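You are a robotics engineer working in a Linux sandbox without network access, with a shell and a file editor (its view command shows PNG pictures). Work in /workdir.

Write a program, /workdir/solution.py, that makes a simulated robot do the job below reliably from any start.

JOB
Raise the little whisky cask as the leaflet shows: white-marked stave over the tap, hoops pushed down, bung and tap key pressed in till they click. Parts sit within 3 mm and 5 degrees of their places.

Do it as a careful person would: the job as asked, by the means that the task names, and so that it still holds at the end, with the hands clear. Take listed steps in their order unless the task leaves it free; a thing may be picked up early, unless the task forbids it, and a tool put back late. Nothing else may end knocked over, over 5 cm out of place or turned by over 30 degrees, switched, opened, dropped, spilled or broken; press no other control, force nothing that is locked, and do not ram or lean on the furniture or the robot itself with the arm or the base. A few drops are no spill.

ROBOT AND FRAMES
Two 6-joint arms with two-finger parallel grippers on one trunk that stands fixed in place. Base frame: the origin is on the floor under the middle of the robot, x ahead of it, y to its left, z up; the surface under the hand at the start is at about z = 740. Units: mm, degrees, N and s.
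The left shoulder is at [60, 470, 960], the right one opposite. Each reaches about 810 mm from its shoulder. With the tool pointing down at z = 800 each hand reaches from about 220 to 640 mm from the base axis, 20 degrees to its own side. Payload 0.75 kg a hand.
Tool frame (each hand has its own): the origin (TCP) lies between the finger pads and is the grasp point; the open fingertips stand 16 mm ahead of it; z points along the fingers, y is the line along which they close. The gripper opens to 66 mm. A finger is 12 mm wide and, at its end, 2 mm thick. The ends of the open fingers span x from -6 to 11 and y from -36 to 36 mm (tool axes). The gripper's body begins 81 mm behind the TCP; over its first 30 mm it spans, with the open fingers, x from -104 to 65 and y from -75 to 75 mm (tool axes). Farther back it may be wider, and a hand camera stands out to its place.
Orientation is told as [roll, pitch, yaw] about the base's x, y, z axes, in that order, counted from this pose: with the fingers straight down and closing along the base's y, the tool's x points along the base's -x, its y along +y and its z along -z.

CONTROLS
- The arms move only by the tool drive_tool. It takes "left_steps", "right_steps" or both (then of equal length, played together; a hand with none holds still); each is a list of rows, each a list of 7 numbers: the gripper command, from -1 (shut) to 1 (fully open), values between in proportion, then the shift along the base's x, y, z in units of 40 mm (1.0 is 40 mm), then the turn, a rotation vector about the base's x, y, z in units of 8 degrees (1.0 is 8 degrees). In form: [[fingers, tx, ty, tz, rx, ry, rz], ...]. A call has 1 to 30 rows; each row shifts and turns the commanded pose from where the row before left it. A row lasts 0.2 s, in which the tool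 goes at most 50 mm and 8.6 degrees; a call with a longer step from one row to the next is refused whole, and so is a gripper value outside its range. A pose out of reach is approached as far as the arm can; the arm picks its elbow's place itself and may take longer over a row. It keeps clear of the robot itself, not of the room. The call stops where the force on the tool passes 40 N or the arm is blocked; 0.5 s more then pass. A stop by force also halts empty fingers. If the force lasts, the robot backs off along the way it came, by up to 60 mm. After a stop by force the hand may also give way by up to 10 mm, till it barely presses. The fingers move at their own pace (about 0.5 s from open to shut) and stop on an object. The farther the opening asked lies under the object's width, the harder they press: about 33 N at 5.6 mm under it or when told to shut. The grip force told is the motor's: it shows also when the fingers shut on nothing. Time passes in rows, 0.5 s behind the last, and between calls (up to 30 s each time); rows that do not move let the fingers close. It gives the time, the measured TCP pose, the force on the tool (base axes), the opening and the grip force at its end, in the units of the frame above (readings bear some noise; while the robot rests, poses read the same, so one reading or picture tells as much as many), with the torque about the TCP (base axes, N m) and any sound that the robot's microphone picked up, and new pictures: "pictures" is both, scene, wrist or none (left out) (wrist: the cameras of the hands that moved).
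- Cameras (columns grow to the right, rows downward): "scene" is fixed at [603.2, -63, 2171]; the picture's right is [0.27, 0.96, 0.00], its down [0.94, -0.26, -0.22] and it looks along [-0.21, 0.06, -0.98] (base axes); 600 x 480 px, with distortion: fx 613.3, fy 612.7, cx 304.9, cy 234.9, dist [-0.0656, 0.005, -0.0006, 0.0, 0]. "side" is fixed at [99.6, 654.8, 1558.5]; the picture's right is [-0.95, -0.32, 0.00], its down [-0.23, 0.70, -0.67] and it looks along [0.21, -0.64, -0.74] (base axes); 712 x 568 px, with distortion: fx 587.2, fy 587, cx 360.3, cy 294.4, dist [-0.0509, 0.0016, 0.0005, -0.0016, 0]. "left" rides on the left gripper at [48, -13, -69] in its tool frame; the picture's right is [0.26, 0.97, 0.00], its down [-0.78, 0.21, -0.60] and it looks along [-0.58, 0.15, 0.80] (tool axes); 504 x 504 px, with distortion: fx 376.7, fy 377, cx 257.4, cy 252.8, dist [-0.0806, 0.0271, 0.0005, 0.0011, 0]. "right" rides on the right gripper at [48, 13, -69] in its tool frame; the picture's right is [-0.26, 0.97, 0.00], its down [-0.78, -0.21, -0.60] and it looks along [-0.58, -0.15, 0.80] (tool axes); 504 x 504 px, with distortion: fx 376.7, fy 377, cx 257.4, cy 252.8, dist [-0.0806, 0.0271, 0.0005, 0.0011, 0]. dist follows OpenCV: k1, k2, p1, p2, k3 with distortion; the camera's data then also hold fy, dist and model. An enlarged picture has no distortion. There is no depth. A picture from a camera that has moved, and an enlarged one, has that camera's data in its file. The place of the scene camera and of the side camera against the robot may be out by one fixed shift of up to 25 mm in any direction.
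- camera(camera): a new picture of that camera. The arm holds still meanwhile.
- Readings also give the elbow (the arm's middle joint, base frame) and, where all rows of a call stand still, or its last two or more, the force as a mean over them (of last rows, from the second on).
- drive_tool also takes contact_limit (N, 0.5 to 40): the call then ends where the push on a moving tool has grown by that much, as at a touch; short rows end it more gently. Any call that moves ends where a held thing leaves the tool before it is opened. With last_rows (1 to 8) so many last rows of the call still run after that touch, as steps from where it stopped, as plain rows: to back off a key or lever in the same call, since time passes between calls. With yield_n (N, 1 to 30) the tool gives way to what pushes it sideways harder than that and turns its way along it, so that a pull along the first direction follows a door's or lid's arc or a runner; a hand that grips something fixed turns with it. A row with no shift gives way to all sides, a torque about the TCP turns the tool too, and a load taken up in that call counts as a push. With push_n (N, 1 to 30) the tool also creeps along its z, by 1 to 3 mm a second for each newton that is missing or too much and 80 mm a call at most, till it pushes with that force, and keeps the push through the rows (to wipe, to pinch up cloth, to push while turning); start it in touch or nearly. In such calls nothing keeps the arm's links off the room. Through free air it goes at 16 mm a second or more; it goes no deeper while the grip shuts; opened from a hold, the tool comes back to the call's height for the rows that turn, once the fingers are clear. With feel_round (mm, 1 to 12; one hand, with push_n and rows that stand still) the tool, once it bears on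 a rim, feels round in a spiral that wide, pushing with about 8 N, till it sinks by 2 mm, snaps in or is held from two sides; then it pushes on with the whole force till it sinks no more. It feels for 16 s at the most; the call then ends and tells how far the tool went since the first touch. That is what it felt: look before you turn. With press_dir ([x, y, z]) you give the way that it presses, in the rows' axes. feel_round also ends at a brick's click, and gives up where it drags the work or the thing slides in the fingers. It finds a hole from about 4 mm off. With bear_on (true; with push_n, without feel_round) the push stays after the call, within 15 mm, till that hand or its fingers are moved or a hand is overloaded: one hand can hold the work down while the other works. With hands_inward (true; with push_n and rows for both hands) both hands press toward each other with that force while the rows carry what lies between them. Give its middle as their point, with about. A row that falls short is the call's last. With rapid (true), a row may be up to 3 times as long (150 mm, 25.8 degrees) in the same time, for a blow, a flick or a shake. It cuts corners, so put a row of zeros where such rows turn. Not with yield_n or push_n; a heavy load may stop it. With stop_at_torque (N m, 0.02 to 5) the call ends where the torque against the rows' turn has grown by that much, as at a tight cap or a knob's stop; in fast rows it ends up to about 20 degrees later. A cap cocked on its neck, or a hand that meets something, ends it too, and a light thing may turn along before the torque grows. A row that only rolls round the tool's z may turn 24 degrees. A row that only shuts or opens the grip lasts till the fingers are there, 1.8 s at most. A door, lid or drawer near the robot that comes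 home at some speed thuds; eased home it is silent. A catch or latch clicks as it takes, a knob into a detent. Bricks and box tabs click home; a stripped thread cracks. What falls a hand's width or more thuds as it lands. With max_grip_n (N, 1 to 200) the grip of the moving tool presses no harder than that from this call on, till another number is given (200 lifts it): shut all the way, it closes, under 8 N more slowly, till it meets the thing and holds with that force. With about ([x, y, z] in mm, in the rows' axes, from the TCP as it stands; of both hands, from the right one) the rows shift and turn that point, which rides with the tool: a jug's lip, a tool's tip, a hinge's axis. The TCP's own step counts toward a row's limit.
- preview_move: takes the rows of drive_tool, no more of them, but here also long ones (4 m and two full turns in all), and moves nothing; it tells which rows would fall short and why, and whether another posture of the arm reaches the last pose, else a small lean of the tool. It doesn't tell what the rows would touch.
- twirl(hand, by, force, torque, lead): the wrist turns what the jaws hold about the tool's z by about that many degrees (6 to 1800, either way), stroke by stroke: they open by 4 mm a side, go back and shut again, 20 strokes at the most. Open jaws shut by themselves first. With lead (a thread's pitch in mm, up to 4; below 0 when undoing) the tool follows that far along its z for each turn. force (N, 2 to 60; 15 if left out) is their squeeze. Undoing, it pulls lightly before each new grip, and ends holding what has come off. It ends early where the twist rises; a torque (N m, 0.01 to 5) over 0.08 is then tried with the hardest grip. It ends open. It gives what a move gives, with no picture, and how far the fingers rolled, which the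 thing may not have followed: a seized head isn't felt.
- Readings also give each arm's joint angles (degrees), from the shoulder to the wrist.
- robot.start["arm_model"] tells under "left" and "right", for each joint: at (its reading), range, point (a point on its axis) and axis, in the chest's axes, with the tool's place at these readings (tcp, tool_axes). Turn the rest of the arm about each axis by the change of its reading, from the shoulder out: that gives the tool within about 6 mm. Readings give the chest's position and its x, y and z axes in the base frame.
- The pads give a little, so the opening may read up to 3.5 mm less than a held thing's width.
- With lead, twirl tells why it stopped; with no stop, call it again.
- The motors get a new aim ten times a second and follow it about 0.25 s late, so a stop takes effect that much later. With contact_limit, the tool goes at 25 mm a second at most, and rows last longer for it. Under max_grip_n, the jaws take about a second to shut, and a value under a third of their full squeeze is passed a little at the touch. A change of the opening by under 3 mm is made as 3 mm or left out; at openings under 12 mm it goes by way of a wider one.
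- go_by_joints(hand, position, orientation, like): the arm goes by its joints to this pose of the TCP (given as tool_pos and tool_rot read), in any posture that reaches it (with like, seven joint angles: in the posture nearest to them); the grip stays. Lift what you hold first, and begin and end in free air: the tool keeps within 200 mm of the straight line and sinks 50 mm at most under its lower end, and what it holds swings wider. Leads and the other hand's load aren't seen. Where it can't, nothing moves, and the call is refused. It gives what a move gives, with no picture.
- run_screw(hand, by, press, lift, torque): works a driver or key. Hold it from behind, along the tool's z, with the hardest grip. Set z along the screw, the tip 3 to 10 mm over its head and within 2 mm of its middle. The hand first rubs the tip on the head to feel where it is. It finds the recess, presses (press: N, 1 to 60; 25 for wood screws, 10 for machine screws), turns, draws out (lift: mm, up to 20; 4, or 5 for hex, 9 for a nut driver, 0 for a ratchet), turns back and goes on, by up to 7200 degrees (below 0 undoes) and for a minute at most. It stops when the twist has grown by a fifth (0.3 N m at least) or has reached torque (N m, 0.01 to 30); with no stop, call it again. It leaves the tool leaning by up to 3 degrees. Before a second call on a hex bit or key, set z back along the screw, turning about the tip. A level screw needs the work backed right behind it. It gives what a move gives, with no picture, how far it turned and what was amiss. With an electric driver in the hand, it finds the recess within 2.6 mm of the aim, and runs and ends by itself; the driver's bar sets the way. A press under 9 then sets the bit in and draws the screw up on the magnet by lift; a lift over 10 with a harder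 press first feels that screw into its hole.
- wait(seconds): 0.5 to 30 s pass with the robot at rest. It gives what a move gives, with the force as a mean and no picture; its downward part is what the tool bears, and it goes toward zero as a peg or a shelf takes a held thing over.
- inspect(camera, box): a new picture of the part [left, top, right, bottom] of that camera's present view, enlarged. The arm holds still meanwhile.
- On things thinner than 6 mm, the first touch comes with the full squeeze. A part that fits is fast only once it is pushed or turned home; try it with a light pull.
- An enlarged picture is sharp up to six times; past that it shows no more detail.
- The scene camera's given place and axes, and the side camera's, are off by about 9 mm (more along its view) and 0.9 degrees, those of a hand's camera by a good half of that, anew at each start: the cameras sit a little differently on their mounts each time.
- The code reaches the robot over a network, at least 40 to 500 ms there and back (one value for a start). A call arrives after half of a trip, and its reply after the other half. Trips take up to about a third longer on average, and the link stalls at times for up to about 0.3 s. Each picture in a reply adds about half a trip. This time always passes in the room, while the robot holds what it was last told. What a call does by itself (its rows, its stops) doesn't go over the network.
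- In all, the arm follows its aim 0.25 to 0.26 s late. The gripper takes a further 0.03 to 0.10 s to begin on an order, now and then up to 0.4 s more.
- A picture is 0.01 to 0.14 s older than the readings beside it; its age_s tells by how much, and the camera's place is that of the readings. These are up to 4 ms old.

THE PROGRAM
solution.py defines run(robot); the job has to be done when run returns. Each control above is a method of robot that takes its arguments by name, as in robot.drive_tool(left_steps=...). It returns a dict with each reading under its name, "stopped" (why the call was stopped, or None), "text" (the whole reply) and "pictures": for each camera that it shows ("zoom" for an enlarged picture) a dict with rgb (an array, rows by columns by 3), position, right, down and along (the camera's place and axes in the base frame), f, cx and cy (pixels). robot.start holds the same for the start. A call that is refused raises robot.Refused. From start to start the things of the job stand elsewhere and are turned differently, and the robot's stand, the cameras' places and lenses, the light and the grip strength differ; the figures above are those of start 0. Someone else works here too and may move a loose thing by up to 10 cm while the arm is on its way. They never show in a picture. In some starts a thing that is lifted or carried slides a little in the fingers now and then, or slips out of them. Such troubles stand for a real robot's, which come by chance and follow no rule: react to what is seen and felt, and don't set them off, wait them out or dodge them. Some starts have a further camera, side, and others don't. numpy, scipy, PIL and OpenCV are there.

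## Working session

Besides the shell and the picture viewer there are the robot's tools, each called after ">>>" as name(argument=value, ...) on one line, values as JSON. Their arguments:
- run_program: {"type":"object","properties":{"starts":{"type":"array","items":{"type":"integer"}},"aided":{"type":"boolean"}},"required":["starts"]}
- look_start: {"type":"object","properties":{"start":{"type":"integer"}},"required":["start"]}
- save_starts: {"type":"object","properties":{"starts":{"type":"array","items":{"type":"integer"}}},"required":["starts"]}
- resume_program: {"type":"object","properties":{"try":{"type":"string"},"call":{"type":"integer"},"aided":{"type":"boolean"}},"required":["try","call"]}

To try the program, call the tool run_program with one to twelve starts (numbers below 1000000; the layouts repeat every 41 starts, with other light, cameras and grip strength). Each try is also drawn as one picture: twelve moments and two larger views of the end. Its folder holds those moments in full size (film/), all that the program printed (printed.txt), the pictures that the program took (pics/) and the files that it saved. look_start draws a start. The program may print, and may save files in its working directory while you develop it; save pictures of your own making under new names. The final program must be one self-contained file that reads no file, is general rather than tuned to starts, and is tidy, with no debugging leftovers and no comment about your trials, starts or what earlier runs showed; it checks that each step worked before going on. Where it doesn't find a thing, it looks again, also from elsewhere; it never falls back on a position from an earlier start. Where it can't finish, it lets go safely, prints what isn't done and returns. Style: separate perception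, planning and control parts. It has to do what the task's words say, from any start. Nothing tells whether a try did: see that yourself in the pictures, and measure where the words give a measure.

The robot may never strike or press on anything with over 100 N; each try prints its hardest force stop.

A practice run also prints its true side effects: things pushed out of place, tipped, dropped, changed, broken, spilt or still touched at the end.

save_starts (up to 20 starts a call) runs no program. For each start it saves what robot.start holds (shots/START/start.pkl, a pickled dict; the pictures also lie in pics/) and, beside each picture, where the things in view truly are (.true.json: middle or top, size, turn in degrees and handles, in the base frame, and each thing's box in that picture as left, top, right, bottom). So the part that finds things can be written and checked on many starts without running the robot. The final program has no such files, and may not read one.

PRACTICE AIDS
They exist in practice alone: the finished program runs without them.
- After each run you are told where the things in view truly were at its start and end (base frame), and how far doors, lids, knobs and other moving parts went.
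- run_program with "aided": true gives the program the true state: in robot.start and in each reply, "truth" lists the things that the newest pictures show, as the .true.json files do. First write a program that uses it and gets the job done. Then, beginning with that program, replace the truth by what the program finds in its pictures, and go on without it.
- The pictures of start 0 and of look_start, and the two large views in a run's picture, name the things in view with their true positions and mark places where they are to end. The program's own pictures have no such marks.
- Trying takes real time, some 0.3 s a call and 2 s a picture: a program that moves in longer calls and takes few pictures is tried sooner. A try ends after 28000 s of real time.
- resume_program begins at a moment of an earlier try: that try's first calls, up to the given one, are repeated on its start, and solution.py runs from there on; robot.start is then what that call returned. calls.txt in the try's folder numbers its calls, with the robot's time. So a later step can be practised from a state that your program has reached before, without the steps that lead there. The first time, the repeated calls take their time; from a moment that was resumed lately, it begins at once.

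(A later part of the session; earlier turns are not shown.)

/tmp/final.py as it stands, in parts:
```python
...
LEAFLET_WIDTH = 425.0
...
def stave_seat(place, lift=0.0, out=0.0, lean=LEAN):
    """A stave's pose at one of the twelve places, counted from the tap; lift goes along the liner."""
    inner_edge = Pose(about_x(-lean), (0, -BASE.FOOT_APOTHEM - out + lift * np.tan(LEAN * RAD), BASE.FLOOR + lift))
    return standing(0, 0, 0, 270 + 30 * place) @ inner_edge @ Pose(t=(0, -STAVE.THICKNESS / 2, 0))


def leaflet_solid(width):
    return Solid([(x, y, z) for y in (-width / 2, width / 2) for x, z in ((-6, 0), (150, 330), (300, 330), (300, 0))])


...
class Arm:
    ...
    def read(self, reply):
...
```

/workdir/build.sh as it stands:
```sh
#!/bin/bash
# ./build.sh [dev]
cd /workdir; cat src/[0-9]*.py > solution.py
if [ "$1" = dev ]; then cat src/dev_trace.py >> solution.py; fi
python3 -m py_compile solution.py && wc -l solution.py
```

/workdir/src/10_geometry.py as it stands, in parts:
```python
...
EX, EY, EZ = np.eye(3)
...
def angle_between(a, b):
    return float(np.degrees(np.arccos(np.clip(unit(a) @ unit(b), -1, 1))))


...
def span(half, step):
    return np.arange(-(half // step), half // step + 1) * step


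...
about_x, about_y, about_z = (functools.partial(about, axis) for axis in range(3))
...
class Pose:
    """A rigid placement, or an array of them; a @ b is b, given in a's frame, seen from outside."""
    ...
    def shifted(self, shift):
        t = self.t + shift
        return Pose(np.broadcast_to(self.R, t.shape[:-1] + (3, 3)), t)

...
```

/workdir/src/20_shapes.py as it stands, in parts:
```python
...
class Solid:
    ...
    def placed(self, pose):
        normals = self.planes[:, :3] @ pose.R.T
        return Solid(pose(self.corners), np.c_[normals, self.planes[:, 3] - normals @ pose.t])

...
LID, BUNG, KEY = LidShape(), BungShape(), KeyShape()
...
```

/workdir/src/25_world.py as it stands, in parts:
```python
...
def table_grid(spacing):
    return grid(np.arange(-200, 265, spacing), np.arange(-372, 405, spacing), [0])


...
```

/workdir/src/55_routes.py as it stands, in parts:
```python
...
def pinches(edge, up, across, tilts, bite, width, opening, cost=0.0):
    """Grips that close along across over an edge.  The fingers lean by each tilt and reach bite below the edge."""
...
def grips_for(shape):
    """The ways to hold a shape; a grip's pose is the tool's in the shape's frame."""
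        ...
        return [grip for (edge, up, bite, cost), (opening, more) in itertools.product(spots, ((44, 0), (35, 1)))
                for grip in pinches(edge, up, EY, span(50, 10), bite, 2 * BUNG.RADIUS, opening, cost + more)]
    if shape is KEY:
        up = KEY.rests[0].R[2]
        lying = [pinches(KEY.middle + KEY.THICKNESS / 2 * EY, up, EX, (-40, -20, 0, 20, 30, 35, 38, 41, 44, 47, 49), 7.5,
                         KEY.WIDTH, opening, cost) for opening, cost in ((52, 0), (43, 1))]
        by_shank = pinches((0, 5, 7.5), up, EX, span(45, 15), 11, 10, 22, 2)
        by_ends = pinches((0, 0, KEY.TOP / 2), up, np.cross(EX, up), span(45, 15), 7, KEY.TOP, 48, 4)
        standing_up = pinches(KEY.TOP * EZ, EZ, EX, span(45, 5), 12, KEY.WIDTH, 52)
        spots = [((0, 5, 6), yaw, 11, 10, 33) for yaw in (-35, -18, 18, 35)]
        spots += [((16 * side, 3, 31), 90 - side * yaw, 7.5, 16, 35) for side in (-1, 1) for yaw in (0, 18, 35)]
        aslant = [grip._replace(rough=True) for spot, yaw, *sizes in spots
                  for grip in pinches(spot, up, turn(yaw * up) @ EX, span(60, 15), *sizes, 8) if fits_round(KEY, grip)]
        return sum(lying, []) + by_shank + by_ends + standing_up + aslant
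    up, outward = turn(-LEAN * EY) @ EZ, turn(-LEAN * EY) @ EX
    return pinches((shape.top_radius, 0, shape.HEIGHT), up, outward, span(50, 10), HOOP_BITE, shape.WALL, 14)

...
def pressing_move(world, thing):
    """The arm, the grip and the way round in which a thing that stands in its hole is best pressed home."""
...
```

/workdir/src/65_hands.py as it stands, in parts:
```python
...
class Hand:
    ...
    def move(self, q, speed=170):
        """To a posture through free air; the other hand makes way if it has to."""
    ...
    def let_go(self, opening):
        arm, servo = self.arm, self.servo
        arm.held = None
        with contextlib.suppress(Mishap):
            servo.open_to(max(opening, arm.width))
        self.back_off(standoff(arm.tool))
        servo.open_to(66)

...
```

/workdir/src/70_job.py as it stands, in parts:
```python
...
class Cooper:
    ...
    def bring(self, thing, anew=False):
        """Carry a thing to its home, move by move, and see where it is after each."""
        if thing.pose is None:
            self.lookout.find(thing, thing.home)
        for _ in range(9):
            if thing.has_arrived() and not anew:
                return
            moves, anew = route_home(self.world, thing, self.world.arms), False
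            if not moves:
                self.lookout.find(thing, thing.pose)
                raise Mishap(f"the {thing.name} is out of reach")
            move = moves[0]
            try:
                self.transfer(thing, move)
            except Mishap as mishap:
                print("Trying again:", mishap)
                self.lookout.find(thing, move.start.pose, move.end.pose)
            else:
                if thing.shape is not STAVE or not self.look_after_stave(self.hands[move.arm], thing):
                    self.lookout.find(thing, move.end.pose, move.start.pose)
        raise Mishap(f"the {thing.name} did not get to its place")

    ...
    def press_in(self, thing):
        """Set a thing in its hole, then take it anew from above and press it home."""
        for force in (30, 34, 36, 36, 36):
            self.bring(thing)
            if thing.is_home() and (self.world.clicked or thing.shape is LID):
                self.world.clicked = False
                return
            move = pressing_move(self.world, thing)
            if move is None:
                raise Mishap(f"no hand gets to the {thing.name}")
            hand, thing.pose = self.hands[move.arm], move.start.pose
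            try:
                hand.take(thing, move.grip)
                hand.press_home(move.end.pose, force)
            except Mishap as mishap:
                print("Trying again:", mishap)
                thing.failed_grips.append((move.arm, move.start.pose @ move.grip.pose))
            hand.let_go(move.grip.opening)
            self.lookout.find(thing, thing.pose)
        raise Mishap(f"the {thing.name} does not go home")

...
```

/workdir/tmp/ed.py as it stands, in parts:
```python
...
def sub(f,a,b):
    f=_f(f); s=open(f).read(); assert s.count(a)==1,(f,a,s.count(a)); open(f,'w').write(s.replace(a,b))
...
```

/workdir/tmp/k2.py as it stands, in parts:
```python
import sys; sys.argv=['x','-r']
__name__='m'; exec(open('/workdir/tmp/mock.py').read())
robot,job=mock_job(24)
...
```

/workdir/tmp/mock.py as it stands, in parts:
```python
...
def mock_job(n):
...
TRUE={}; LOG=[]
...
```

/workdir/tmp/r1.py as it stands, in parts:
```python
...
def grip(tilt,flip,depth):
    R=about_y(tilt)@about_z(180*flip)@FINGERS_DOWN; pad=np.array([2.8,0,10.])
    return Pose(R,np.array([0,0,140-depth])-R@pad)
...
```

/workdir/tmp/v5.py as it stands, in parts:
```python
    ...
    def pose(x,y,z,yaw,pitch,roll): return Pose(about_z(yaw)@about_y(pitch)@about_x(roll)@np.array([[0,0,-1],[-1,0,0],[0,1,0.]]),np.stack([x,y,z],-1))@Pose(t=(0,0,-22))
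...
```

```bash
cd /workdir && cat src/67_lookout.py; grep -n "table_grid" src/*.py; cat tmp/ed.py
```

```text
# ======================================================================================
# Control: taking the cameras to where they see things
# ======================================================================================

class Lookout:
    def __init__(self, world, hands):
        self.world, self.hands = world, hands

    def view(self, points, distances, elevations, without=(), dislike=lambda eyes: 0):
        """A shot of these points by the empty hand that has the better view."""
        options = []
        for hand in self.hands:
            if not hand.arm.held:
                busy = hand.partner.arm.held is not None
                solids = self.world.solids(without) + (hand.partner.arm.solids() if busy else [])
                options.append((*best_view(hand.room(shy=busy, width=66), points, solids, distances, elevations, dislike), hand))
        _, q, hand = min(options, key=lambda option: option[0])
        if q is None:
            raise Mishap("no camera gets a view")
        hand.move(q)
        hand.servo.open_to(66)
        return hand.look()

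    def two_views(self, points, distances, elevations, without=(), earlier=()):
        """Shots of these points from sides that lie well apart, and not from where the earlier ones were taken."""
        shots, centre = [], points.mean(0)

        def dislike(eyes):
            return (sum(900 * unit(eyes[:, :2] - centre[:2]) @ unit(shot.pose.t[:2] - centre[:2]) for shot in shots)
                    + sameness(eyes, [*shots, *earlier]))

        for _ in range(2):
            shots.append(self.view(points, distances, elevations, without, dislike))
        return shots

    def find_marked_stave(self, shots):
        """The stave whose top is plainly the palest, in these shots or in further ones."""
        staves = self.world.staves
        for _ in range(4):
            pallor = [whiteness(shots, stave) for stave in staves]
            if max(pallor) > max(1.25 * sorted(pallor)[-2], 0.55):
                return staves[np.argmax(pallor)]
            tops = np.array([stave.pose(STAVE.LENGTH * EZ) for stave in staves])
            shots = self.two_views(tops, (270, 340), (55, 70), staves, shots)
        raise Mishap("the white-marked stave was not found")

    def measure_leaflet(self, shots):
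        """See where the leaflet stands; till that is known, the arms keep off the whole back of the table."""
        foot = find_leaflet(shots)
        if foot is None:
            with contextlib.suppress(Mishap):
                more = [self.view(grid([170], (y - 80, y + 80), [5]), (350, 420), (55, 70)) for y in (-200, -40, 120)]
                foot = find_leaflet(more + shots)
        if foot is not None:
            self.world.leaflet = leaflet_solid(LEAFLET_WIDTH + 30).placed(foot)

    def check_grip(self, hand, earlier=()):
        """See with both cameras how the held thing sits in the fingers; the shots, or none if it does not show there."""
        arm, thing = hand.arm, hand.arm.held
        shots = [hand.look()]

        def dislike(eyes):
            return (1200 * (1 - np.abs(unit(eyes - thing.centre) @ arm.tool.R[:, 0 if thing.shape in HOOPS else 1]))
                    + sameness(eyes, [shots[-1], *earlier]))

        for _ in range(2):
            with contextlib.suppress(Mishap):
                points = thing.pose(thing.shape.skin[::3])
                shots.append(self.view(points, view_distances(thing.shape), (10, 25, 40, 55), [thing], dislike))
            sighting = in_the_fingers(shots, arm, self.world.solids([thing]))
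            if sighting.good:
                thing.pose, arm.grip = sighting.pose, sighting.pose.inverse() @ arm.tool
                return shots
        return []

    def measure(self, thing):
        """The best sighting, from two sides and if need be from two more, where a thing is believed to rest."""
        elevations, shots, best = (55, 70, 85) if thing.on_table else (20, 30, 45), (), Sighting(None)
        for _ in range(2):
            shots = self.two_views(thing.pose(thing.shape.skin[::3]), view_distances(thing.shape), elevations, [thing], shots)
            sighting = at_rest(shots, thing, self.world.solids([thing]))
            if sighting.plain:
                return sighting
            best = best_of([best, sighting])
        return best

    def measure_ring(self, staves):
        """Look down on the staves in the groove, and more closely at those that cannot be made out."""
        shots = self.two_views(circle(50, CASK_TOP + 1, 12)[:, :3], (210, 250, 300), (50, 62))
        for stave in [stave for stave in staves if stave.pose and not self.update(shots, stave)]:
            self.find(stave, stave.pose)

    def update(self, shots, thing):
        sighting = at_rest(shots, thing, self.world.solids([thing]))
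        if sighting.good:
            thing.pose = sighting.pose
        return sighting.good

    def search_table(self, things, near):
        """Look over the table, always where there is most hope, till these things are found."""
        for thing in things:
            thing.pose = None
        spots = table_grid(20) + 8 * EZ
        spots = spots[np.min([solid.gap(spots) for solid in self.world.solids()], axis=0) > 10]
        hope, patches, shots = np.exp(-np.linalg.norm(spots - near, axis=1) / 400), cdist(spots, spots) < 130, []
        for _ in range(30):
            missing = [thing for thing in things if thing.pose is None]
            if not missing:
                break
            patch = patches[(patches @ hope).argmax()]
            patch = patch & (hope > 0.4 * hope[patch].max())
            hope[patch] *= 0.5
            with contextlib.suppress(Mishap):
                shot = self.view(spots[patch][::3], (300, 350, 400, 450), (55, 70, 85), dislike=lambda eyes: sameness(eyes, shots))
                shots.append(shot)
                if len(missing) == 1 and missing[0].shape in (*HOOPS, LID):
                    self.pick_out_propped(shot, missing[0])
                self.pick_out(shot, missing)
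                hope[shot.shows(spots[:, None] + circle(18, 0, 4)[:, :3]).all(1) & (cdist(spots, [shot.pose.t])[:, 0] < 480)
                     & unhidden(spots, shot.pose.t, self.world.solids(self.world.loose) + shot.blockers, 6)] *= 0.1

    def closer_view(self, shot, shape, pose):
        return self.view(pose(shape.skin[::3]), view_distances(shape), (55, 70, 85), dislike=lambda eyes: sameness(eyes, [shot]))

    def pick_out(self, shot, things):
        """Whatever in this shot looks like one of the things lying on the cloth gets a closer look."""
        for thing in things:
            others, known = self.world.solids(), [other.pose.t for other in self.world.things if other.pose]
            guesses = scan_table(shot, thing.shape, others) if thing.pose is None else []
            likely = best_of(on_the_table([shot], thing.shape, guess, others, 3)
                             for guess in guesses if cdist([guess.t], known).min() > 12)
            if likely.quality < 0.42 or likely.contrast < 0.3:
                continue
            closer = self.closer_view(shot, thing.shape, likely.pose)
            rivals = [rival for rival in things
                      if rival.pose is None and (rival is thing or {rival.shape, thing.shape} <= {*HOOPS})]
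            found = {rival: best_of(on_the_table([closer], rival.shape, guess, others, 4)
                                    for guess in [likely.pose] + scan_table(closer, rival.shape, others)
                                    if length(guess.t - likely.pose.t) < 60) for rival in rivals}
            best = max(found, key=lambda rival: found[rival].quality)
            if found[best].quality > 0.6 and found[best].count > 45 and found[best].contrast > 0.35:
                best.pose = found[best].pose

    def pick_out_propped(self, shot, thing):
        """The same for a ring or a disc that may lie on other things; two views have to agree on it."""
        shape, others = thing.shape, self.world.solids()
        likely = best_of(propped_up([shot], shape, guess, others) for guess in scan_heaps(shot, shape, others))
        if likely.support > 0.55 and likely.count > 50:
            closer = self.closer_view(shot, shape, likely.pose)
            found = propped_up([shot, closer], shape, likely.pose, others)
            if found.support > 0.7 and found.count > likely.count + 40:
                thing.pose = found.pose

    def find(self, thing, *poses):
        """Find a resting thing: in one of the poses in which it may be, or else somewhere on the table."""
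        best = Sighting(None)
        for pose in poses:
            thing.pose = pose
            sighting = self.measure(thing)
            if sighting.plain:
                thing.pose = sighting.pose
                return
            best = best_of([best, sighting])
        self.search_table([thing], poses[0].t)
        if thing.pose is None and not best.good:
            raise Mishap(f"the {thing.name} was not found")
        thing.pose = thing.pose or best.pose


src/25_world.py:42:def table_grid(spacing):
src/30_pictures.py:78:        spots = table_grid(12)
src/40_things.py:63:    spots = table_grid(3 if radius > 40 else 2)
src/40_things.py:154:    floor, spots = table_grid(2), table_grid(4)
src/67_lookout.py:103:        spots = table_grid(20) + 8 * EZ
import glob as _g
def _f(f): return (_g.glob(f'/workdir/src/{f}*.py') or ['/workdir/'+f])[0]
def sub(f,a,b):
    f=_f(f); s=open(f).read(); assert s.count(a)==1,(f,a,s.count(a)); open(f,'w').write(s.replace(a,b))
def between(f,a,b,new):
    f=_f(f); s=open(f).read(); assert s.count(a)==1,(f,a,s.count(a)); i=s.index(a); j=s.index(b,i+1) if b else len(s); open(f,'w').write(s[:i]+new+s[j:])
```

```bash
cd /workdir && sed -n 60,110p src/30_pictures.py; sed -n 50,90p src/40_things.py; sed -n 145,185p src/40_things.py; cat tmp/mock.py | head -80; ls -d runs/* 2>/dev/null | tail -5; ls
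```

```text
        """Leave out of all searches what the hull of these points covers."""
        self.free[self.silhouette([points], margin)] = 0

    def hue(self):
        colour = cv2.GaussianBlur(self.rgb.astype(np.float32), (0, 0), 1.0) + 4
        return colour / colour.sum(2, keepdims=True)

    def by_hue(self):
        """The same shot with edges of hue to the fore: rounded brass shows its true outline that way."""
        shot, colour = copy.copy(self), cv2.GaussianBlur(self.rgb.astype(np.float32), (0, 0), 0.8) + 25
        shot.tone, shot._grain = 400 * colour / colour.sum(2, keepdims=True) + 0.3 * self.tone, {}
        return shot

    def oddness(self):
        """How far each pixel's hue is from that of the table's green cloth."""
        spots = table_grid(12)
        hues = self.sample(self.hue, np.vstack([self.project(spots[self.shows(spots)]), self.centre]))
        green = hues[:, 1] - hues[:, 0]
        return np.linalg.norm(self.hue - np.median(hues[green > np.percentile(green, 90) - 0.04], axis=0), axis=2)

    def off_cloth(self):
        return (self.oddness > 0.06).astype(np.uint8) * self.free

    def over_table(self):
        """Which pixels have the table behind them, and not the floor."""
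        columns, rows = (np.arange(1.5, size, 4) for size in self.size)
        inward = (self.on_level(grid(rows, columns)[:, ::-1], 0)[:, :2] - TABLE_CORNER).min(1)
        return cv2.resize(inward.reshape(len(rows), -1), self.size.tolist()) > 0

    def edge_normals(self, edges):
        pixels = self.project(edges[:, :3])
        along = unit(self.project(edges[:, :3] + 0.2 * edges[:, 3:]) - pixels)
        return pixels, np.c_[-along[:, 1], along[:, 0]]

    def grain(self, blur):
        """Per pixel, the direction of the edge there as a doubled angle; near 0 where there is none."""
        if blur not in self._grain:
            gx, gy = cv2.Sobel(self.tone, cv2.CV_32F, 1, 0) / 8, cv2.Sobel(self.tone, cv2.CV_32F, 0, 1) / 8
            xx, yy, xy = (gx * gx).sum(2), (gy * gy).sum(2), (gx * gy).sum(2)
            sharp = np.dstack([xx - yy, 2 * xy]) * (self.free / (xx + yy + 9))[..., None]
            self._grain[blur] = cv2.GaussianBlur(sharp, (0, 0), blur)
        return self._grain[blur]

    def sample(self, image, pixels):
        pixels = np.asarray(pixels, np.float32)
        flat = pixels.reshape(-1, pixels.shape[-2], 2)
def share_on(shot, points, mask):
    """For many groups of points: the share that is in view, and the share of those that falls on the mask."""
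    shown = shot.shows(points)
    columns, rows = np.moveaxis(np.clip(shot.project(points), 0, shot.size - 1).astype(int), -1, 0)
    return shown.mean(1), (shown * mask[rows, columns]).sum(1) / np.maximum(shown.sum(1), 1)


def likely_spots(shot, shape, rest, others):
    """The spots on the table at which something of about this size covers the cloth."""
    skin = rest(shape.skin)
    level, radius = skin[:, 2].mean(), np.linalg.norm(skin[:, :2], axis=1).max()
    is_ring = shape.is_round(rest) and radius > 40
    core, slack = (circle(radius, level, 10), 7) if is_ring else (circle(3, level, 3), 1)
    spots = table_grid(3 if radius > 40 else 2)
    spots = spots[np.linalg.norm(spots - shot.pose.t, axis=1) < 560]
    shown, filled = share_on(shot, spots[:, None] + core[:, :3], cv2.dilate(shot.off_cloth, np.ones((slack, slack), np.uint8)))
    spots = spots[(shown > 0.45) & (filled > 0.8)]
    surroundings = spots[:, None] + circle(radius + 12, level, 12)[:, :3]
    spots = spots[share_on(shot, surroundings, shot.off_cloth * shot.over_table)[1] < 0.65]
    spots = spots[np.min([solid.gap(spots + 10 * EZ) for solid in others], axis=0) > 0]
    return spots if is_ring else spots[unhidden(spots + level * EZ, shot.pose.t, [*others, *shot.blockers], 3)]


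@functools.cache
def aspect(shape, rest, yaw, elevation):
    """Some of the edges that a resting shape, turned by yaw, shows to an eye that lies toward +x."""
    eye = (standing(0, 0, 0, yaw) @ rest).local(about_y(-elevation) @ (300 * EX))
    edges = shape.edges(eye)
    edges = edges[unhidden(edges[:, :3], eye, shape.solids)]
    return edges[::1 + len(edges) // 70]


def scan_table(shot, shape, others, count=3):
    """The poses in which a shape most likely lies on the table, going by one picture."""
    tried = []
    for rest in shape.rests:
        spots = likely_spots(shot, shape, rest, others)
        x, y, z = unit(shot.pose.t - spots).T
        azimuths, elevations = np.arctan2(y, x) / RAD, np.round(np.arcsin(z) / RAD, -1)
        yaws = range(0, 360, 360 if shape.is_round(rest) else 4 if shape is STAVE else 12)
        for yaw, elevation in itertools.product(yaws, set(elevations)):

def askew(height, tilt, count):
    """Poses about the z axis that hang down by this tilt, to all sides."""
    return [Pose(turn(tilt * np.cross(EZ, low)), height * EZ + tilt / 7 * low)
            for low in map(heading, np.arange(count) * 360 / count)]


def propped_rests(shape, others):
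    """The poses in which a ring or a disc comes to rest where it falls onto the other things."""
    floor, spots = table_grid(2), table_grid(4)
    heights = np.max([solid.high[2] * (solid.gap(floor + solid.centre * EZ) < 2) for solid in others if solid.low[2] < 25], axis=0)
    under = heights[KDTree(floor).query(spots[:, None] + shape.sole * (1, 1, 0))[1]]
    spots, under = spots[under.any(1)], under[under.any(1)]
    tilts = turn(grid(span(33, 3), span(33, 3), [0]))
    lifts = np.array([(under - shape.sole @ R[2]).max(1) for R in tilts])
    return Pose(tilts[lifts.argmin(0)], spots + np.outer(lifts.min(0), EZ))[lifts.min(0) < 37]


def scan_heaps(shot, shape, others, count=4):
    """The rests on other things in which a ring or a disc most likely lies, going by one picture."""
    edges, rests = shape.fixed_edges[::1 + len(shape.fixed_edges) // 90], propped_rests(shape, others)
    rests = rests[shot.shows(rests.t) & (np.linalg.norm(rests.t - shot.pose.t, axis=1) < 560)]
    rests = rests[unhidden(rests.t + 25 * EZ, shot.pose.t, [*others, *shot.blockers])]
    if not len(rests.t):
        return []
    scores, shown = edge_scores(shot, edges, rests, 2.0)
    return [rests[best] for best in peaks(scores / np.maximum(shown, 0.7 * len(edges)), rests.t, 10, count)]


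def propped_up(shots, shape, guess, others):
    """A ring or a disc that lies askew, near a guess."""
    motions = np.vstack([shifts(EX, EY, EZ), swing(EX), swing(EY)])
    for trials in grid(span(6, 1.5), span(6, 1.5), span(6, 2)), grid([0], [0], span(3, 1.5), span(6, 1.5), span(6, 1.5)):
        found = match(shots, shape, guess, others, motions, (6, 6, 3, 3, 3), trials)
        guess = found.pose
    return found


IN_GROOVE = np.vstack([shifts(EX), swing(EX), shifts(EZ, EY), swing(EZ), swing(EY)])


# kinematic mock: no pictures, perfect calibration
import os,sys; os.makedirs('/tmp/mock',exist_ok=True); os.chdir('/tmp/mock')
exec(open('/workdir/tmp/dev.py').read())
class Mock:
    class Refused(Exception): pass
    def __init__(s,n):
        s.start=start_of(n); s.r=dict(s.start,stopped=None,text=''); s.ch={h:Chain(h,s.start) for h in HANDS}
        s.cmd={h:pose_from_reading(s.start[h+'_tool_pos'],s.start[h+'_tool_rot']) for h in HANDS}; s.t=0; s.grip=9
    def out(s,h):
        p=s.cmd[h]; q=s.ch[h].solve(p); assert np.isfinite(q).all(),'unreachable command'
        sv=s.servos[h]; q=q+sv.sag(q); old=s.ch[h].joints_of(s.r[h+'_joint angles']); q=np.clip(old,q-sv.friction(q),q+sv.friction(q)); p=s.ch[h].tool(q)
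        s.r=dict(s.r); s.r.update({h+'_tool_pos':p.t.tolist(),h+'_tool_rot':angles_of(p).tolist(),h+'_joint angles':np.insert(q*s.ch[h].signs,2,0).tolist(),'time_s':s.t}); return s.r
    def go_by_joints(s,hand,position,orientation,like): s.cmd[hand]=pose_from_reading(position,orientation); s.t+=1; return s.out(hand)
    def drive_tool(s,**k):
        for h in HANDS:
            for row in k.get(h+'_steps',()):
                st=np.array(row[1:])*ROW_UNITS; assert length(st[:3])<50 and length(st[3:])<8.6 and abs(row[0])<=1
                s.cmd[h]=s.cmd[h].moved(st); s.t+=.2; s.out(h); s.r[h+'_gripper_width']=max(33*(row[0]+1),s.grip-1,0)
        s.t+=.8; return s.r
    def camera(s,camera): s.t+=.4; return s.r
def true_things(n):
    T={}
    for f in glob.glob(f'/workdir/shots/{n%41}/**/*.true.json',recursive=True):
        d=json.load(open(f))
        for t in (d if isinstance(d,list) else d.get('things',[])): T[t['name']]=np.array(t['centre'])[:2]-MARKED[n%41]+(11,135.9)
    return T
def mock_job(n):
    robot=Mock(n); job=Cooper(robot); robot.servos={a.hand:h.servo for a,h in job.hands.items()}; w=job.world
    for a in w.arms: a.stand=standing(*(MARKED[n%41]-(11,135.9)),TABLE).inverse()
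    T=true_things(n); TRUE.clear(); rng=np.random.default_rng(n); sol=list(FIXTURE_SOLIDS)
    for th,nm,d in zip(w.hoops+[w.lid],('large hoop','medium hoop','small hoop','cask lid'),((-90,-175),(130,-190),(-105,305),(-110,145))):
        TRUE[th.shape]=standing(*T.get(nm,d),0); sol+=[x.placed(TRUE[th.shape]) for x in th.shape.solids]+[drum(66,0,14).placed(TRUE[th.shape])]
    for th in (w.bung,w.key):
        for _ in range(999):
            p=standing(rng.uniform(-142,200),rng.uniform(-340,60),0,rng.uniform(0,360))@th.shape.rests[n%2 if th is w.bung else 0]
            if min(x.gap(p(th.shape.skin)).min() for x in sol)>12 and cdist([p.t[:2]],w.shoulders()[:,:2]).min()<600: break
        TRUE[th.shape]=p; sol+=[x.placed(p) for x in th.shape.solids]
    TRUE['leaflet']=standing(230,0,0)
    if '-r' in sys.argv:
        ps,lf=pickle.load(open('/workdir/tmp/real.pkl','rb'))[n%41]; TRUE['leaflet']=Pose(*lf)
        for th,p in zip(w.loose,ps): TRUE[th.shape]=Pose(*p)
    return robot,job
TRUE={}; LOG=[]
find_bench=lambda *a: Pose()
find_leaflet=lambda *a: TRUE['leaflet']
def _sight(self,shot):
    if len(self.calibration.sightings)<14: self.calibration.see_bench(shot.pose,np.diag([10,10,10,500,500,500.]))
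    return True
Hand.sight=_sight
at_rest=lambda shots,thing,others: Sighting(getattr(thing,'true',thing.pose),1,100)
in_the_fingers=lambda shots,arm,others: (LOG.append('!1view') if len(shots)<2 else 0, Sighting(arm.held.pose,1,100))[1]
whiteness=lambda shots,stave: 0.8 if length(stave.pose.t)<140 else 0.4
def scan_table(shot,shape,others): p=TRUE[shape](shape.skin); return [TRUE[shape]] if (shot.shows(p)&unhidden(p,shot.pose.t,others)).mean()>.7 and length(p[0]-shot.pose.t)<500 else []
scan_heaps=lambda *a: []
on_the_table=lambda shots,shape,guess,others,doubt: Sighting(guess,float(guess is TRUE[shape]),100)
_take=Hand.take
def take(self,thing,grip):
    self.servo.robot.grip=grip.width
    if thing.shape is not STAVE: LOG.append(f'{thing.name[:3]}:{self.arm.hand[0]}{angle_between((thing.pose@grip.pose).R[:,2],-EZ):.0f}'+'R'*grip.rough)
    else: LOG.append('s' if grip.width<10 else '!edges')
    g=self.arm.plate_gap(self.arm.joints_for(thing.pose@grip.pose))
    if g<2: LOG.append(f'!gap{g:.0f}')
    _take(self,thing,grip)
Hand.take=take
_push=Hand.push_down
def push_down(self,p):
    self.servo.robot.grip=0; LOG.append(f'p{self.arm.hand[0]}{azimuth_of(p.outward):.0f}/{angle_between(p.tool.R[:,2],-EZ):.0f}'); _push(self,p)
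    h=[h for h in self.world.hoops if h.has_arrived()][-1]; d=min(p.depth,18)*np.random.uniform(.8,1.2)
    h.true=h.pose.moved(np.r_[0,0,-.37*d,np.cross(EZ,p.outward)*.63*d/60/RAD])
Hand.push_down=push_down
_let=Hand.let_go
def let_go(self,o):
    h=self.arm.held; _let(self,o)
    if h and h.shape in HOOPS and not h.on_table: h.true=Pose(t=(0,0,min(h.home.t[2]+24,196.5)))
Hand.let_go=let_go
def _press(self,force,point,depth): self.line(self.arm.tool.shifted(-min(depth-5,12)*EZ),30); self.world.clicked=self.arm.held in (self.world.bung,self.world.key)
Servo.press=_press
if __name__=='__main__':
    import faulthandler,traceback; faulthandler.dump_traceback_later(3000,exit=True)
    skip='-s' in sys.argv
runs/040_start420
runs/040_start421
runs/040_start436
runs/040_start438
runs/040_start450
__pycache__
build.sh
old
pics
runs
shots
solution.py
src
start0
tmp
```

```bash
cd /workdir
python3 - <<'E'
exec(open('tmp/ed.py').read())
sub('25_','np.arange(-200, 265, spacing)','np.arange(-200, 310, spacing)')
sub('55_','standing_up = pinches(KEY.TOP * EZ, EZ, EX, span(45, 5), 12, KEY.WIDTH, 52)','standing_up = pinches(KEY.TOP * EZ, EZ, EX, np.r_[-45:-19:5, 20:46:5], 12, KEY.WIDTH, 52)')
sub('70_','''                print("Trying again:", mishap)
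                thing.failed_grips.append((move.arm, move.start.pose @ move.grip.pose))
            hand.let_go(move.grip.opening)
''','''                print("Trying again:", mishap)
            thing.failed_grips.append((move.arm, move.start.pose @ move.grip.pose))
            hand.let_go(move.grip.opening)
''')
sub('70_','''"""Set a thing in its hole, then take it anew from above and press it home."""''','''"""Set a thing in its hole, then take it anew from above and press it home, each time with another grip."""''')
E
sed -n 185,262p src/40_things.py; sed -n 1,120p src/65_hands.py; sed -n 195,251p src/65_hands.py
```

```text
def stave_in_groove(shots, shape, place, others):
    """A stave at its place may lean on the liner as it should, stand upright, lean out, or sit on the rim."""
    spread, trials = (3, 0.6, 0.4, 0.6, 2, 0.15), grid(span(4, 1), span(1, 0.33))
    found = match(shots, shape, stave_seat(place), others, IN_GROOVE, spread, grid(span(4, 1)))
    if found.support > 0.72 and found.good:
        return found
    guesses = [stave_seat(place, 0, 0.5, lean) for lean in (2.5, 0, -2.5, -5, -7.5, -10, -12.5)]
    guesses.append(stave_seat(place, BASE.RIM - BASE.FLOOR, 5, 7.5))
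    other = best_of(match(shots, shape, guess, others, IN_GROOVE, spread, trials) for guess in guesses)
    if other.support > found.support + 0.12 and other.merit > found.merit:
        found = other
    top = match(shots, STAVE_TOP, found.pose, others, IN_GROOVE, [0.2] * 6)
    return Sighting(found.pose, found.support, found.count, min(top.support / 0.7, 1))


def stave_in_slot(shots, shape, guess, others):
    return match(shots, shape, guess, others, IN_GROOVE, (0.7, 1.0, 0.3, 0.5, 1.5, 0.2), grid(span(1, 1), span(6, 0.33)))


def on_the_cask(shots, thing, others):
    """A thing at its home, or held up over it, perhaps askew."""
    shape, home = thing.shape, thing.home
    motions = np.vstack([shifts(EZ), swing(EX), swing(EY), swing(EZ), shifts(EX, EY)])
    spread = (4, 5, 5, 8 if shape is KEY else 0.01, 1.5, 1.5)

    def fit(guess, tilt):
        trials = grid(span(5, 1), span(tilt, 1.5), span(tilt, 1.5), span(15 if shape is KEY else 0, 3))
        return match(shots, shape, guess, others, motions, spread, trials)

    heights = np.arange(0, CASK_TOP + 5 - home.t[2] if shape in HOOPS else 17, 8)
    found = best_of(fit(home.shifted(height * EZ), 9 if shape in HOOPS or shape is LID else 0) for height in heights)
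    if shape in HOOPS and found.support < 0.78:
        found = best_of([found] + [fit(guess, 6) for height in (9, 19) for guess in askew(home.t[2] + height, 12, 8)])
    if shape in HOOPS and found.support < 0.68:
        caught = [askew(CASK_TOP + over - shape.radius * np.sin(tilt * RAD), tilt, 12) for tilt in (12, 22, 31) for over in (0, 9)]
        found = best_of([found] + [fit(guess, 6) for guess in sum(caught, [])])
    found = best_of([found, fit(found.pose, 1.5)])
    found.pose = max(alike(shape, found.pose), key=lambda pose: pose.R[:, 0] @ thing.pose.R[:, 0])
    too_deep = found.pose.t[2] < home.t[2] - (7 if shape in HOOPS else 3.2)
    return Sighting(found.pose) if too_deep else found


def at_rest(shots, thing, others):
    """A resting thing, looked for about where it is believed to be."""
    if thing.on_table:
        return on_the_table(shots, thing.shape, thing.pose, others, 6)
    if thing.shape is not STAVE:
        return on_the_cask(shots, thing, others)
    place = groove_place(thing.pose)
    if place is None:
        return stave_in_slot(shots, thing.looks, thing.pose, others)
    return stave_in_groove(shots, thing.looks, place, others)


def whiteness(shots, stave):
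    """How pale a stave's top is; wood has far less blue than red."""
    top = stave.pose([(x, 0, STAVE.LENGTH) for x in (-6, 0, 6)])
    hues = [shot.sample(shot.hue, shot.project(top)).mean(0) for shot in shots
            if shot.shows(top).all() and unhidden(top, shot.pose.t, shot.blockers).all()]
    return np.median([hue[2] / hue[0] for hue in hues] or [0])


def in_the_fingers(shots, arm, others):
    """A held thing may have slid along the pads and swung between them; a hoop also droops."""
    x, y, z = arm.grip.R.T
    pad, shape = arm.grip(PAD), arm.held.looks
    lever = np.linalg.norm(shape.skin - pad, axis=1).max()
    droops = shape in HOOPS
    motions = np.vstack([swing(y, pad), shifts(x, z), swing(x, pad), swing(z, pad), shifts(y)])
    spread = (6, 3, 3, 5 if droops else 0.7, 3 if droops else 1.5, 0.6)
    swings = span(15, min(3, 100 / lever))
    if droops:
        trials = grid(span(3, 1.5), [0], [0], span(10, 1)), grid(swings, [0], span(3, 1.5), span(10, 1), span(4, 1))
    else:
        trials = grid(swings), grid(swings, span(6, 1.2), span(6, 1.2))
    swung, slid = (match(shots, shape, arm.held.pose, others, motions, spread, some) for some in trials)
    return slid if slid.support > swung.support + 0.04 else swung


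# ======================================================================================
# Control: what one hand can do
# ======================================================================================

PARKED = np.array([0, -40, 110, 0, 85, 0.0])
FIRST_LOOKS = [(0, 0), (-20, -130), (0, 140), (120, 40), (-70, 30), (80, -220), (60, 250), (0, -60), (0, 70)]


class Hand:
    """An arm with its servo and its camera.  Every look at the bench also refines its calibration."""

    def __init__(self, robot, world, arm):
        self.world, self.arm, self.partner, self.width_held = world, arm, None, 0.0
        self.servo, self.calibration, self.first_looks = Servo(robot, world, arm), Calibration(arm), collections.deque(FIRST_LOOKS)
        self.calibration.see_fingers(Shot(robot.start["pictures"][arm.hand]))

    def shoot(self):
        arm = self.arm
        self.servo.call("camera", camera=arm.hand)
        shot = Shot(self.servo.reply["pictures"][arm.hand])
        shot.pose, shot.blockers = arm.tool @ arm.mount, self.partner.arm.solids()
        cover_fingers(shot, arm.tool, arm.width)
        return shot

    def sight(self, shot):
        """Tie a shot to the bench by the things whose places are sure; False if too little shows."""
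        sure = [(thing.looks, thing.pose) for thing in self.world.things if thing.sure]
        others = [solid for thing in self.world.things if not thing.sure for solid in thing.solids()]
        doubt = float(np.clip(self.calibration.doubt(self.arm.q)[0], 1.0, 12))
        told = shot.pose
        fit = locate_camera(shot, FIXTURES + sure, others, [doubt] * 3 + [doubt / 3] * 3, 50 if doubt > 2.5 else 8)
        if fit.support < (0.68 if doubt > 2.5 else 0.5) or (fit.support - 0.25) * np.sqrt(fit.count) < 3:
            shot.pose = told
            return False
        self.calibration.see_bench(shot.pose, fit.information)
        return True

    def look(self):
        shot = self.shoot()
        self.sight(shot)
        return shot

    def room(self, shy=True, width=None):
        arm = self.arm
        load = arm.grip.local(arm.held.shape.skin) if arm.held else ()
        solids = self.world.solids([arm.held]) + [LOOSE_LAYER]
        return Room(arm, solids, width or arm.width, load, self.partner.arm if shy else None)

    def move(self, q, speed=170):
        """To a posture through free air; the other hand makes way if it has to."""
        if not np.isfinite(q).all():
            raise Mishap("a pose is out of reach")
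        if LOOSE_LAYER.gap(self.arm.tool(FINGERTIP)) < 0:
            self.back_off(standoff(self.arm.tool))
        path = find_path(self.room(shy=False), self.arm.q, q)
        if path is None:
            raise Mishap("there is no free way")
        corners = [self.arm.q] + path
        passed = np.vstack([between(a, b, 25) for a, b in zip(corners, path)])
        if (self.room().at(passed, 25) < self.room(shy=False).at(passed, 25)).any():
            if not self.partner.arm.held and min(travel(self.partner.arm.q, PARKED), travel(q, PARKED)) > 60:
                self.partner.move(PARKED)
            path = find_path(self.room(), self.arm.q, q)
            if path is None:
                raise Mishap("the other arm is in the way")
        self.servo.go(path, speed)

    def park(self):
        with contextlib.suppress(Mishap):
            self.move(PARKED)

    def reach(self, tool):
        self.move(self.arm.joints_for(tool))

    def find_the_bench(self, stand):
        """Look about from high over the table's near edge till the cask's stand shows."""
        arm = self.arm
        for x, y in list(self.first_looks):
            self.first_looks.rotate(-1)
            self.calibration.begin_anew(stand)
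            postures = view_postures(arm, (x, y, 130), (350, 390, 430), (45, 55, 65, 75))
            tools = arm.chain.tool(postures)
            faults = np.maximum(TABLE + 380 - tools.t[:, 2], 0) + np.maximum(tools.t[:, 0] - 340, 0)
            distances = np.linalg.norm(arm.stand(tools.t) - (x, y, 130), axis=1)
            costs = travel(postures, arm.q) + 50 * faults + 2000 * tools.R[:, 2, 2] + 3 * distances
            self.move(postures[costs.argmin()])
            shot = self.shoot()
            if len(self.calibration.mounts) < 3:
                self.calibration.see_fingers(Shot(self.servo.reply["pictures"][arm.hand]))
            shot.pose, shot.blockers = arm.tool @ arm.mount, []
            bench = find_bench(shot, self.world.staves)
            if bench is not None:
                arm.stand, shot.pose = bench.inverse() @ arm.stand, bench.inverse() @ shot.pose
                if self.sight(shot):
                    return
        raise Mishap("the cask's stand was not found")

    def calibrate(self):
        """Look at the bench from the postures that the calibration knows least about; the shots taken."""
        arm, dice, shots, misses = self.arm, np.random.default_rng(1), [], 0
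        for _ in range(14):
            postures = view_postures(arm, (10, 40, 120), (270, 340), (45, 60, 75))
            postures = postures[(arm.tool_at(postures).R[:, 2, 2] < -0.6) & (np.abs(postures[:, 3]) < 70)]
            postures = dice.permutation(postures)[:500]
            postures = postures[self.room(shy=False).at(postures) > 30]
            doubts = self.calibration.doubt(postures)
            if doubts.max(initial=0) < 1.3:
                break
            ways = travel(postures, arm.q)
            self.move(postures[np.argmax(np.minimum(doubts, 6) * (ways > 200) / (1200 + ways))])
            shot = self.shoot()
            if self.sight(shot):
                shots.append(shot)
            elif (misses := misses + 1) == 3:
                raise Mishap("the views of the cask's stand do not agree")
        return shots

    def take(self, thing, grip):
    def let_go(self, opening):
        arm, servo = self.arm, self.servo
        arm.held = None
        with contextlib.suppress(Mishap):
            servo.open_to(max(opening, arm.width))
        self.back_off(standoff(arm.tool))
        servo.open_to(66)

    def back_off(self, tool):
        """In a straight line to this pose, or as near to it as the arm gets."""
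        arm, servo = self.arm, self.servo
        if np.isfinite(arm.joints_for(tool)).all():
            servo.line(tool, 60)
        else:
            servo.go([arm.q + servo.toward(tool)], 60)

    @contextlib.contextmanager
    def beside_the_cask(self, push):
        """Bring the shut fingers near the pose of a push, and away again afterwards."""
        waiting = waiting_pose(push, push.tool)
        self.servo.shut()
        self.reach(waiting)
        try:
            yield
        finally:
            self.back_off(waiting)

    def push_in(self, push):
        with self.beside_the_cask(push):
            for way in (5, -push.depth):
                self.servo.line(push.tool.shifted(way * push.outward), 25)

    def push_down(self, push):
        """Press on a hoop's rim.  Staves that stand over it guide the fingers' edge; else it has to miss their tops."""
        servo, tip = self.servo, push.tool.local(push.point)

        def press(inward):
            servo.press(-26 * EZ - inward * push.outward, tip, self.arm.tool(tip)[2] - push.point[2] + push.depth)

        with self.beside_the_cask(push):
            if push.point[2] < GUIDED_BELOW:
                servo.line(push.tool.shifted(4 * EZ + 3 * push.outward), 30)
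                servo.settle(push.tool.shifted(4 * EZ + 3 * push.outward), 1.0, [tip], (0.3, 0.3, 1))
                servo.line(push.tool.shifted(3.5 * EZ - 2.5 * push.outward), 25)
                return press(7)
            above = push.tool.shifted(2.5 * EZ)
            for _ in range(4):
                servo.line(above, 30)
                servo.settle(above, 0.6, [tip], (1, 1, 0.4), tries=7)
                landing = (self.arm.tool(tip) - push.point) @ push.outward
                press(0)
                stop = self.arm.tool(tip)
                if push.kind == BY_END or abs(stop[2] - CASK_TOP) > 1.8:
                    break
                out = max(landing, (stop - push.point) @ push.outward) + 1.0
                above = push.tool.shifted(out * push.outward + (stop[2] - push.point[2] + 3) * EZ)
```

```bash
cd /workdir && tail -40 runs/040_start413/printed.txt | cut -c1-220; cat tmp/sum.sh; cat tmp/lg.sh; sed -n 80,100p tmp/mock.py
```

```text
Trying again: the tap key is not in the fingers
Stopped, as the tap key was not found. Not done: pressing in the tap key.
calls 1103 sim 2414.1 real 2396
#!/bin/bash
# sum.sh RUNNO : last home readings, snaps, mishaps
for d in /workdir/runs/$1_start*; do echo -n "$(basename $d) snaps $(grep -c 'click True' $d/log.txt) low $(grep -c 'lowered False' $d/log.txt) mis $(grep -c MISHAP $d/log.txt) "; for t in "large hoop" "medium hoop" "small hoop" "lid" "bung" "tap key"; do grep "at_rest $t" $d/log.txt | tail -1 | sed 's/.*home\[[^,]*,[^,]*, \([^]]*\)\].*/[\1]/; s/, /,/g; s/,-\?0.0\]/]/' | cut -c1-40 | tr '\n' ' '; done; echo; done
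#!/bin/bash
# lg.sh RUN FROM TO [regex to drop]
grep -v "${4:-look\|travel\|   line\|settle\|pressing}" /workdir/runs/$1/log.txt | awk -v a=$2 -v b=$3 '$1>=a && $1<=b {$2=""; print}' | sed 's/TRUE-seen/T/; s/, /,/g; s/ c 1.00//' | cut -c1-150
    skip='-s' in sys.argv
    for n in [int(a) for a in sys.argv[1:] if a[0]!='-']:
        t=time.time(); robot,job=mock_job(n); LOG.clear()
        try:
            for name,step in job.to_do:
                if skip and 'staves' in name:
                    for k,st in enumerate(job.world.staves): st.home=st.pose=stave_seat(k); st.sure=False
                else: step()
                LOG.append(f'[{robot.t:.0f}/{time.time()-t:.0f}]')
        except Mishap as e: print('MISHAP',e,[f.name for f in traceback.extract_tb(e.__traceback__)][1:])
        print(n,'sim',round(robot.t),'cpu',round(time.time()-t),'staves',LOG.count('s'),*[x for x in LOG if '-v' in sys.argv or x[0] not in '[p' and x!='s'],flush=True)
```

```bash
cd /workdir && ./build.sh && cat > tmp/k9.py <<'E'
import sys
sys.argv=['x','-r']
src=open('/workdir/tmp/mock.py').read().split("if __name__=='__main__':")[0]
exec(src)
for n in range(41):
    try: robot,job=mock_job(n)
    except Exception as e: print(n,'nolayout',e); continue
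    w=job.world
    for k,st in enumerate(w.staves): st.home=st.pose=stave_seat(k)
    for th in w.loose: th.pose=th.home
    w.leaflet=leaflet_solid(LEAFLET_WIDTH+30).placed(TRUE['leaflet'])
    out=[]
    for tw in (0,8,-8):
        w.key.pose=w.key.home.shifted(7.5*EZ)@Pose(about_z(tw)); w.key.failed_grips=[]
        for k in range(2 if tw==0 else 1):
            m=pressing_move(w,w.key)
            if m is None: out.append('NONE'); break
            T=m.start.pose@m.grip.pose
            out.append(f'{m.arm.hand[0]}{grips_for(KEY).index(m.grip) if 0 else ""}{angle_between(T.R[:,2],-EZ):.0f}/zx{T.R[0,2]:+.1f}/xx{T.R[0,0]:+.1f}/o{m.grip.opening}')
            w.key.failed_grips.append((m.arm,T))
    print(n,*out,flush=True)
E
timeout 400 python3 tmp/k9.py 2>&1 | tail -45
```

```text
2679 solution.py
0 l20/zx+0.3/xx-0.9/o52 r20/zx+0.3/xx-0.9/o52 l20/zx+0.3/xx-0.9/o52 l20/zx+0.3/xx-0.9/o52
1 l20/zx+0.3/xx-0.9/o52 r20/zx+0.3/xx-0.9/o52 l20/zx+0.3/xx-0.9/o52 l20/zx+0.3/xx-0.9/o52
2 l20/zx+0.3/xx-0.9/o52 r20/zx+0.3/xx-0.9/o52 l20/zx+0.3/xx-0.9/o52 l20/zx+0.3/xx-0.9/o52
3 l20/zx+0.3/xx-0.9/o52 l25/zx+0.4/xx+0.9/o52 l20/zx+0.3/xx-0.9/o52 l20/zx+0.3/xx-0.9/o52
4 l20/zx+0.3/xx-0.9/o52 l25/zx+0.4/xx+0.9/o52 l20/zx+0.3/xx-0.9/o52 l20/zx+0.3/xx-0.9/o52
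5 l20/zx+0.3/xx-0.9/o52 l25/zx+0.4/xx+0.9/o52 l20/zx+0.3/xx-0.9/o52 l20/zx+0.3/xx-0.9/o52
6 l20/zx+0.3/xx-0.9/o52 r20/zx+0.3/xx-0.9/o52 l20/zx+0.3/xx-0.9/o52 l20/zx+0.3/xx-0.9/o52
7 l20/zx+0.3/xx-0.9/o52 r20/zx+0.3/xx-0.9/o52 r20/zx+0.3/xx-0.9/o52 l20/zx+0.3/xx-0.9/o52
8 l20/zx+0.3/xx-0.9/o52 l25/zx+0.4/xx+0.9/o52 l20/zx+0.3/xx-0.9/o52 l20/zx+0.3/xx-0.9/o52
9 l20/zx+0.3/xx-0.9/o52 r20/zx+0.3/xx-0.9/o52 l20/zx+0.3/xx-0.9/o52 l20/zx+0.3/xx-0.9/o52
10 l20/zx+0.3/xx-0.9/o52 l25/zx+0.4/xx+0.9/o52 l20/zx+0.3/xx-0.9/o52 l20/zx+0.3/xx-0.9/o52
11 l20/zx+0.3/xx-0.9/o52 l25/zx+0.4/xx+0.9/o52 l20/zx+0.3/xx-0.9/o52 l20/zx+0.3/xx-0.9/o52
12 l20/zx+0.3/xx-0.9/o52 l25/zx+0.4/xx+0.9/o52 l20/zx+0.3/xx-0.9/o52 l20/zx+0.3/xx-0.9/o52
13 l20/zx+0.3/xx-0.9/o52 l25/zx+0.4/xx+0.9/o52 l20/zx+0.3/xx-0.9/o52 l20/zx+0.3/xx-0.9/o52
14 l20/zx+0.3/xx-0.9/o52 l25/zx+0.4/xx+0.9/o52 l20/zx+0.3/xx-0.9/o52 l20/zx+0.3/xx-0.9/o52
15 l20/zx+0.3/xx-0.9/o52 r20/zx+0.3/xx-0.9/o52 l20/zx+0.3/xx-0.9/o52 l20/zx+0.3/xx-0.9/o52
16 l20/zx+0.3/xx-0.9/o52 l25/zx+0.4/xx+0.9/o52 l20/zx+0.3/xx-0.9/o52 l20/zx+0.3/xx-0.9/o52
17 l20/zx+0.3/xx-0.9/o52 r20/zx+0.3/xx-0.9/o52 l20/zx+0.3/xx-0.9/o52 l20/zx+0.3/xx-0.9/o52
18 l20/zx+0.3/xx-0.9/o52 l25/zx+0.4/xx+0.9/o52 l20/zx+0.3/xx-0.9/o52 l20/zx+0.3/xx-0.9/o52
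19 l20/zx+0.3/xx-0.9/o52 r20/zx+0.3/xx-0.9/o52 l20/zx+0.3/xx-0.9/o52 l20/zx+0.3/xx-0.9/o52
20 l20/zx+0.3/xx-0.9/o52 r20/zx+0.3/xx-0.9/o52 l20/zx+0.3/xx-0.9/o52 l20/zx+0.3/xx-0.9/o52
21 r20/zx+0.3/xx-0.9/o52 l20/zx+0.3/xx-0.9/o52 r20/zx+0.3/xx-0.9/o52 r20/zx+0.3/xx-0.9/o52
22 l20/zx+0.3/xx-0.9/o52 r20/zx+0.3/xx-0.9/o52 l20/zx+0.3/xx-0.9/o52 l20/zx+0.3/xx-0.9/o52
23 l20/zx+0.3/xx-0.9/o52 l25/zx+0.4/xx+0.9/o52 l20/zx+0.3/xx-0.9/o52 l20/zx+0.3/xx-0.9/o52
24 l20/zx+0.3/xx-0.9/o52 r20/zx+0.3/xx-0.9/o52 l20/zx+0.3/xx-0.9/o52 l20/zx+0.3/xx-0.9/o52
25 l20/zx+0.3/xx-0.9/o52 r20/zx+0.3/xx-0.9/o52 l20/zx+0.3/xx-0.9/o52 l20/zx+0.3/xx-0.9/o52
26 l20/zx+0.3/xx-0.9/o52 l25/zx+0.4/xx+0.9/o52 l20/zx+0.3/xx-0.9/o52 l20/zx+0.3/xx-0.9/o52
27 l20/zx+0.3/xx-0.9/o52 l25/zx+0.4/xx+0.9/o52 l20/zx+0.3/xx-0.9/o52 l20/zx+0.3/xx-0.9/o52
28 l20/zx+0.3/xx-0.9/o52 r20/zx+0.3/xx-0.9/o52 l20/zx+0.3/xx-0.9/o52 l20/zx+0.3/xx-0.9/o52
29 l20/zx+0.3/xx-0.9/o52 l25/zx+0.4/xx+0.9/o52 l20/zx+0.3/xx-0.9/o52 l20/zx+0.3/xx-0.9/o52
30 l20/zx+0.3/xx-0.9/o52 l25/zx+0.4/xx+0.9/o52 l20/zx+0.3/xx-0.9/o52 l20/zx+0.3/xx-0.9/o52
31 l20/zx+0.3/xx-0.9/o52 r20/zx+0.3/xx-0.9/o52 r20/zx+0.3/xx-0.9/o52 l20/zx+0.3/xx-0.9/o52
32 r20/zx+0.3/xx-0.9/o52 r25/zx+0.4/xx+0.9/o52 r20/zx+0.3/xx-0.9/o52 r20/zx+0.3/xx-0.9/o52
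33 l20/zx+0.3/xx-0.9/o52 l25/zx+0.4/xx+0.9/o52 l20/zx+0.3/xx-0.9/o52 l20/zx+0.3/xx-0.9/o52
34 l20/zx+0.3/xx-0.9/o52 r20/zx+0.3/xx-0.9/o52 l20/zx+0.3/xx-0.9/o52 l20/zx+0.3/xx-0.9/o52
35 l20/zx+0.3/xx-0.9/o52 l25/zx+0.4/xx+0.9/o52 l20/zx+0.3/xx-0.9/o52 l20/zx+0.3/xx-0.9/o52
36 l20/zx+0.3/xx-0.9/o52 r20/zx+0.3/xx-0.9/o52 l20/zx+0.3/xx-0.9/o52 l20/zx+0.3/xx-0.9/o52
37 l20/zx+0.3/xx-0.9/o52 l25/zx+0.4/xx+0.9/o52 l20/zx+0.3/xx-0.9/o52 l20/zx+0.3/xx-0.9/o52
38 l20/zx+0.3/xx-0.9/o52 r20/zx+0.3/xx-0.9/o52 l20/zx+0.3/xx-0.9/o52 l20/zx+0.3/xx-0.9/o52
39 l20/zx+0.3/xx-0.9/o52 l25/zx+0.4/xx+0.9/o52 l20/zx+0.3/xx-0.9/o52 l20/zx+0.3/xx-0.9/o52
40 l20/zx+0.3/xx-0.9/o52 r20/zx+0.3/xx-0.9/o52 l20/zx+0.3/xx-0.9/o52 l20/zx+0.3/xx-0.9/o52
```

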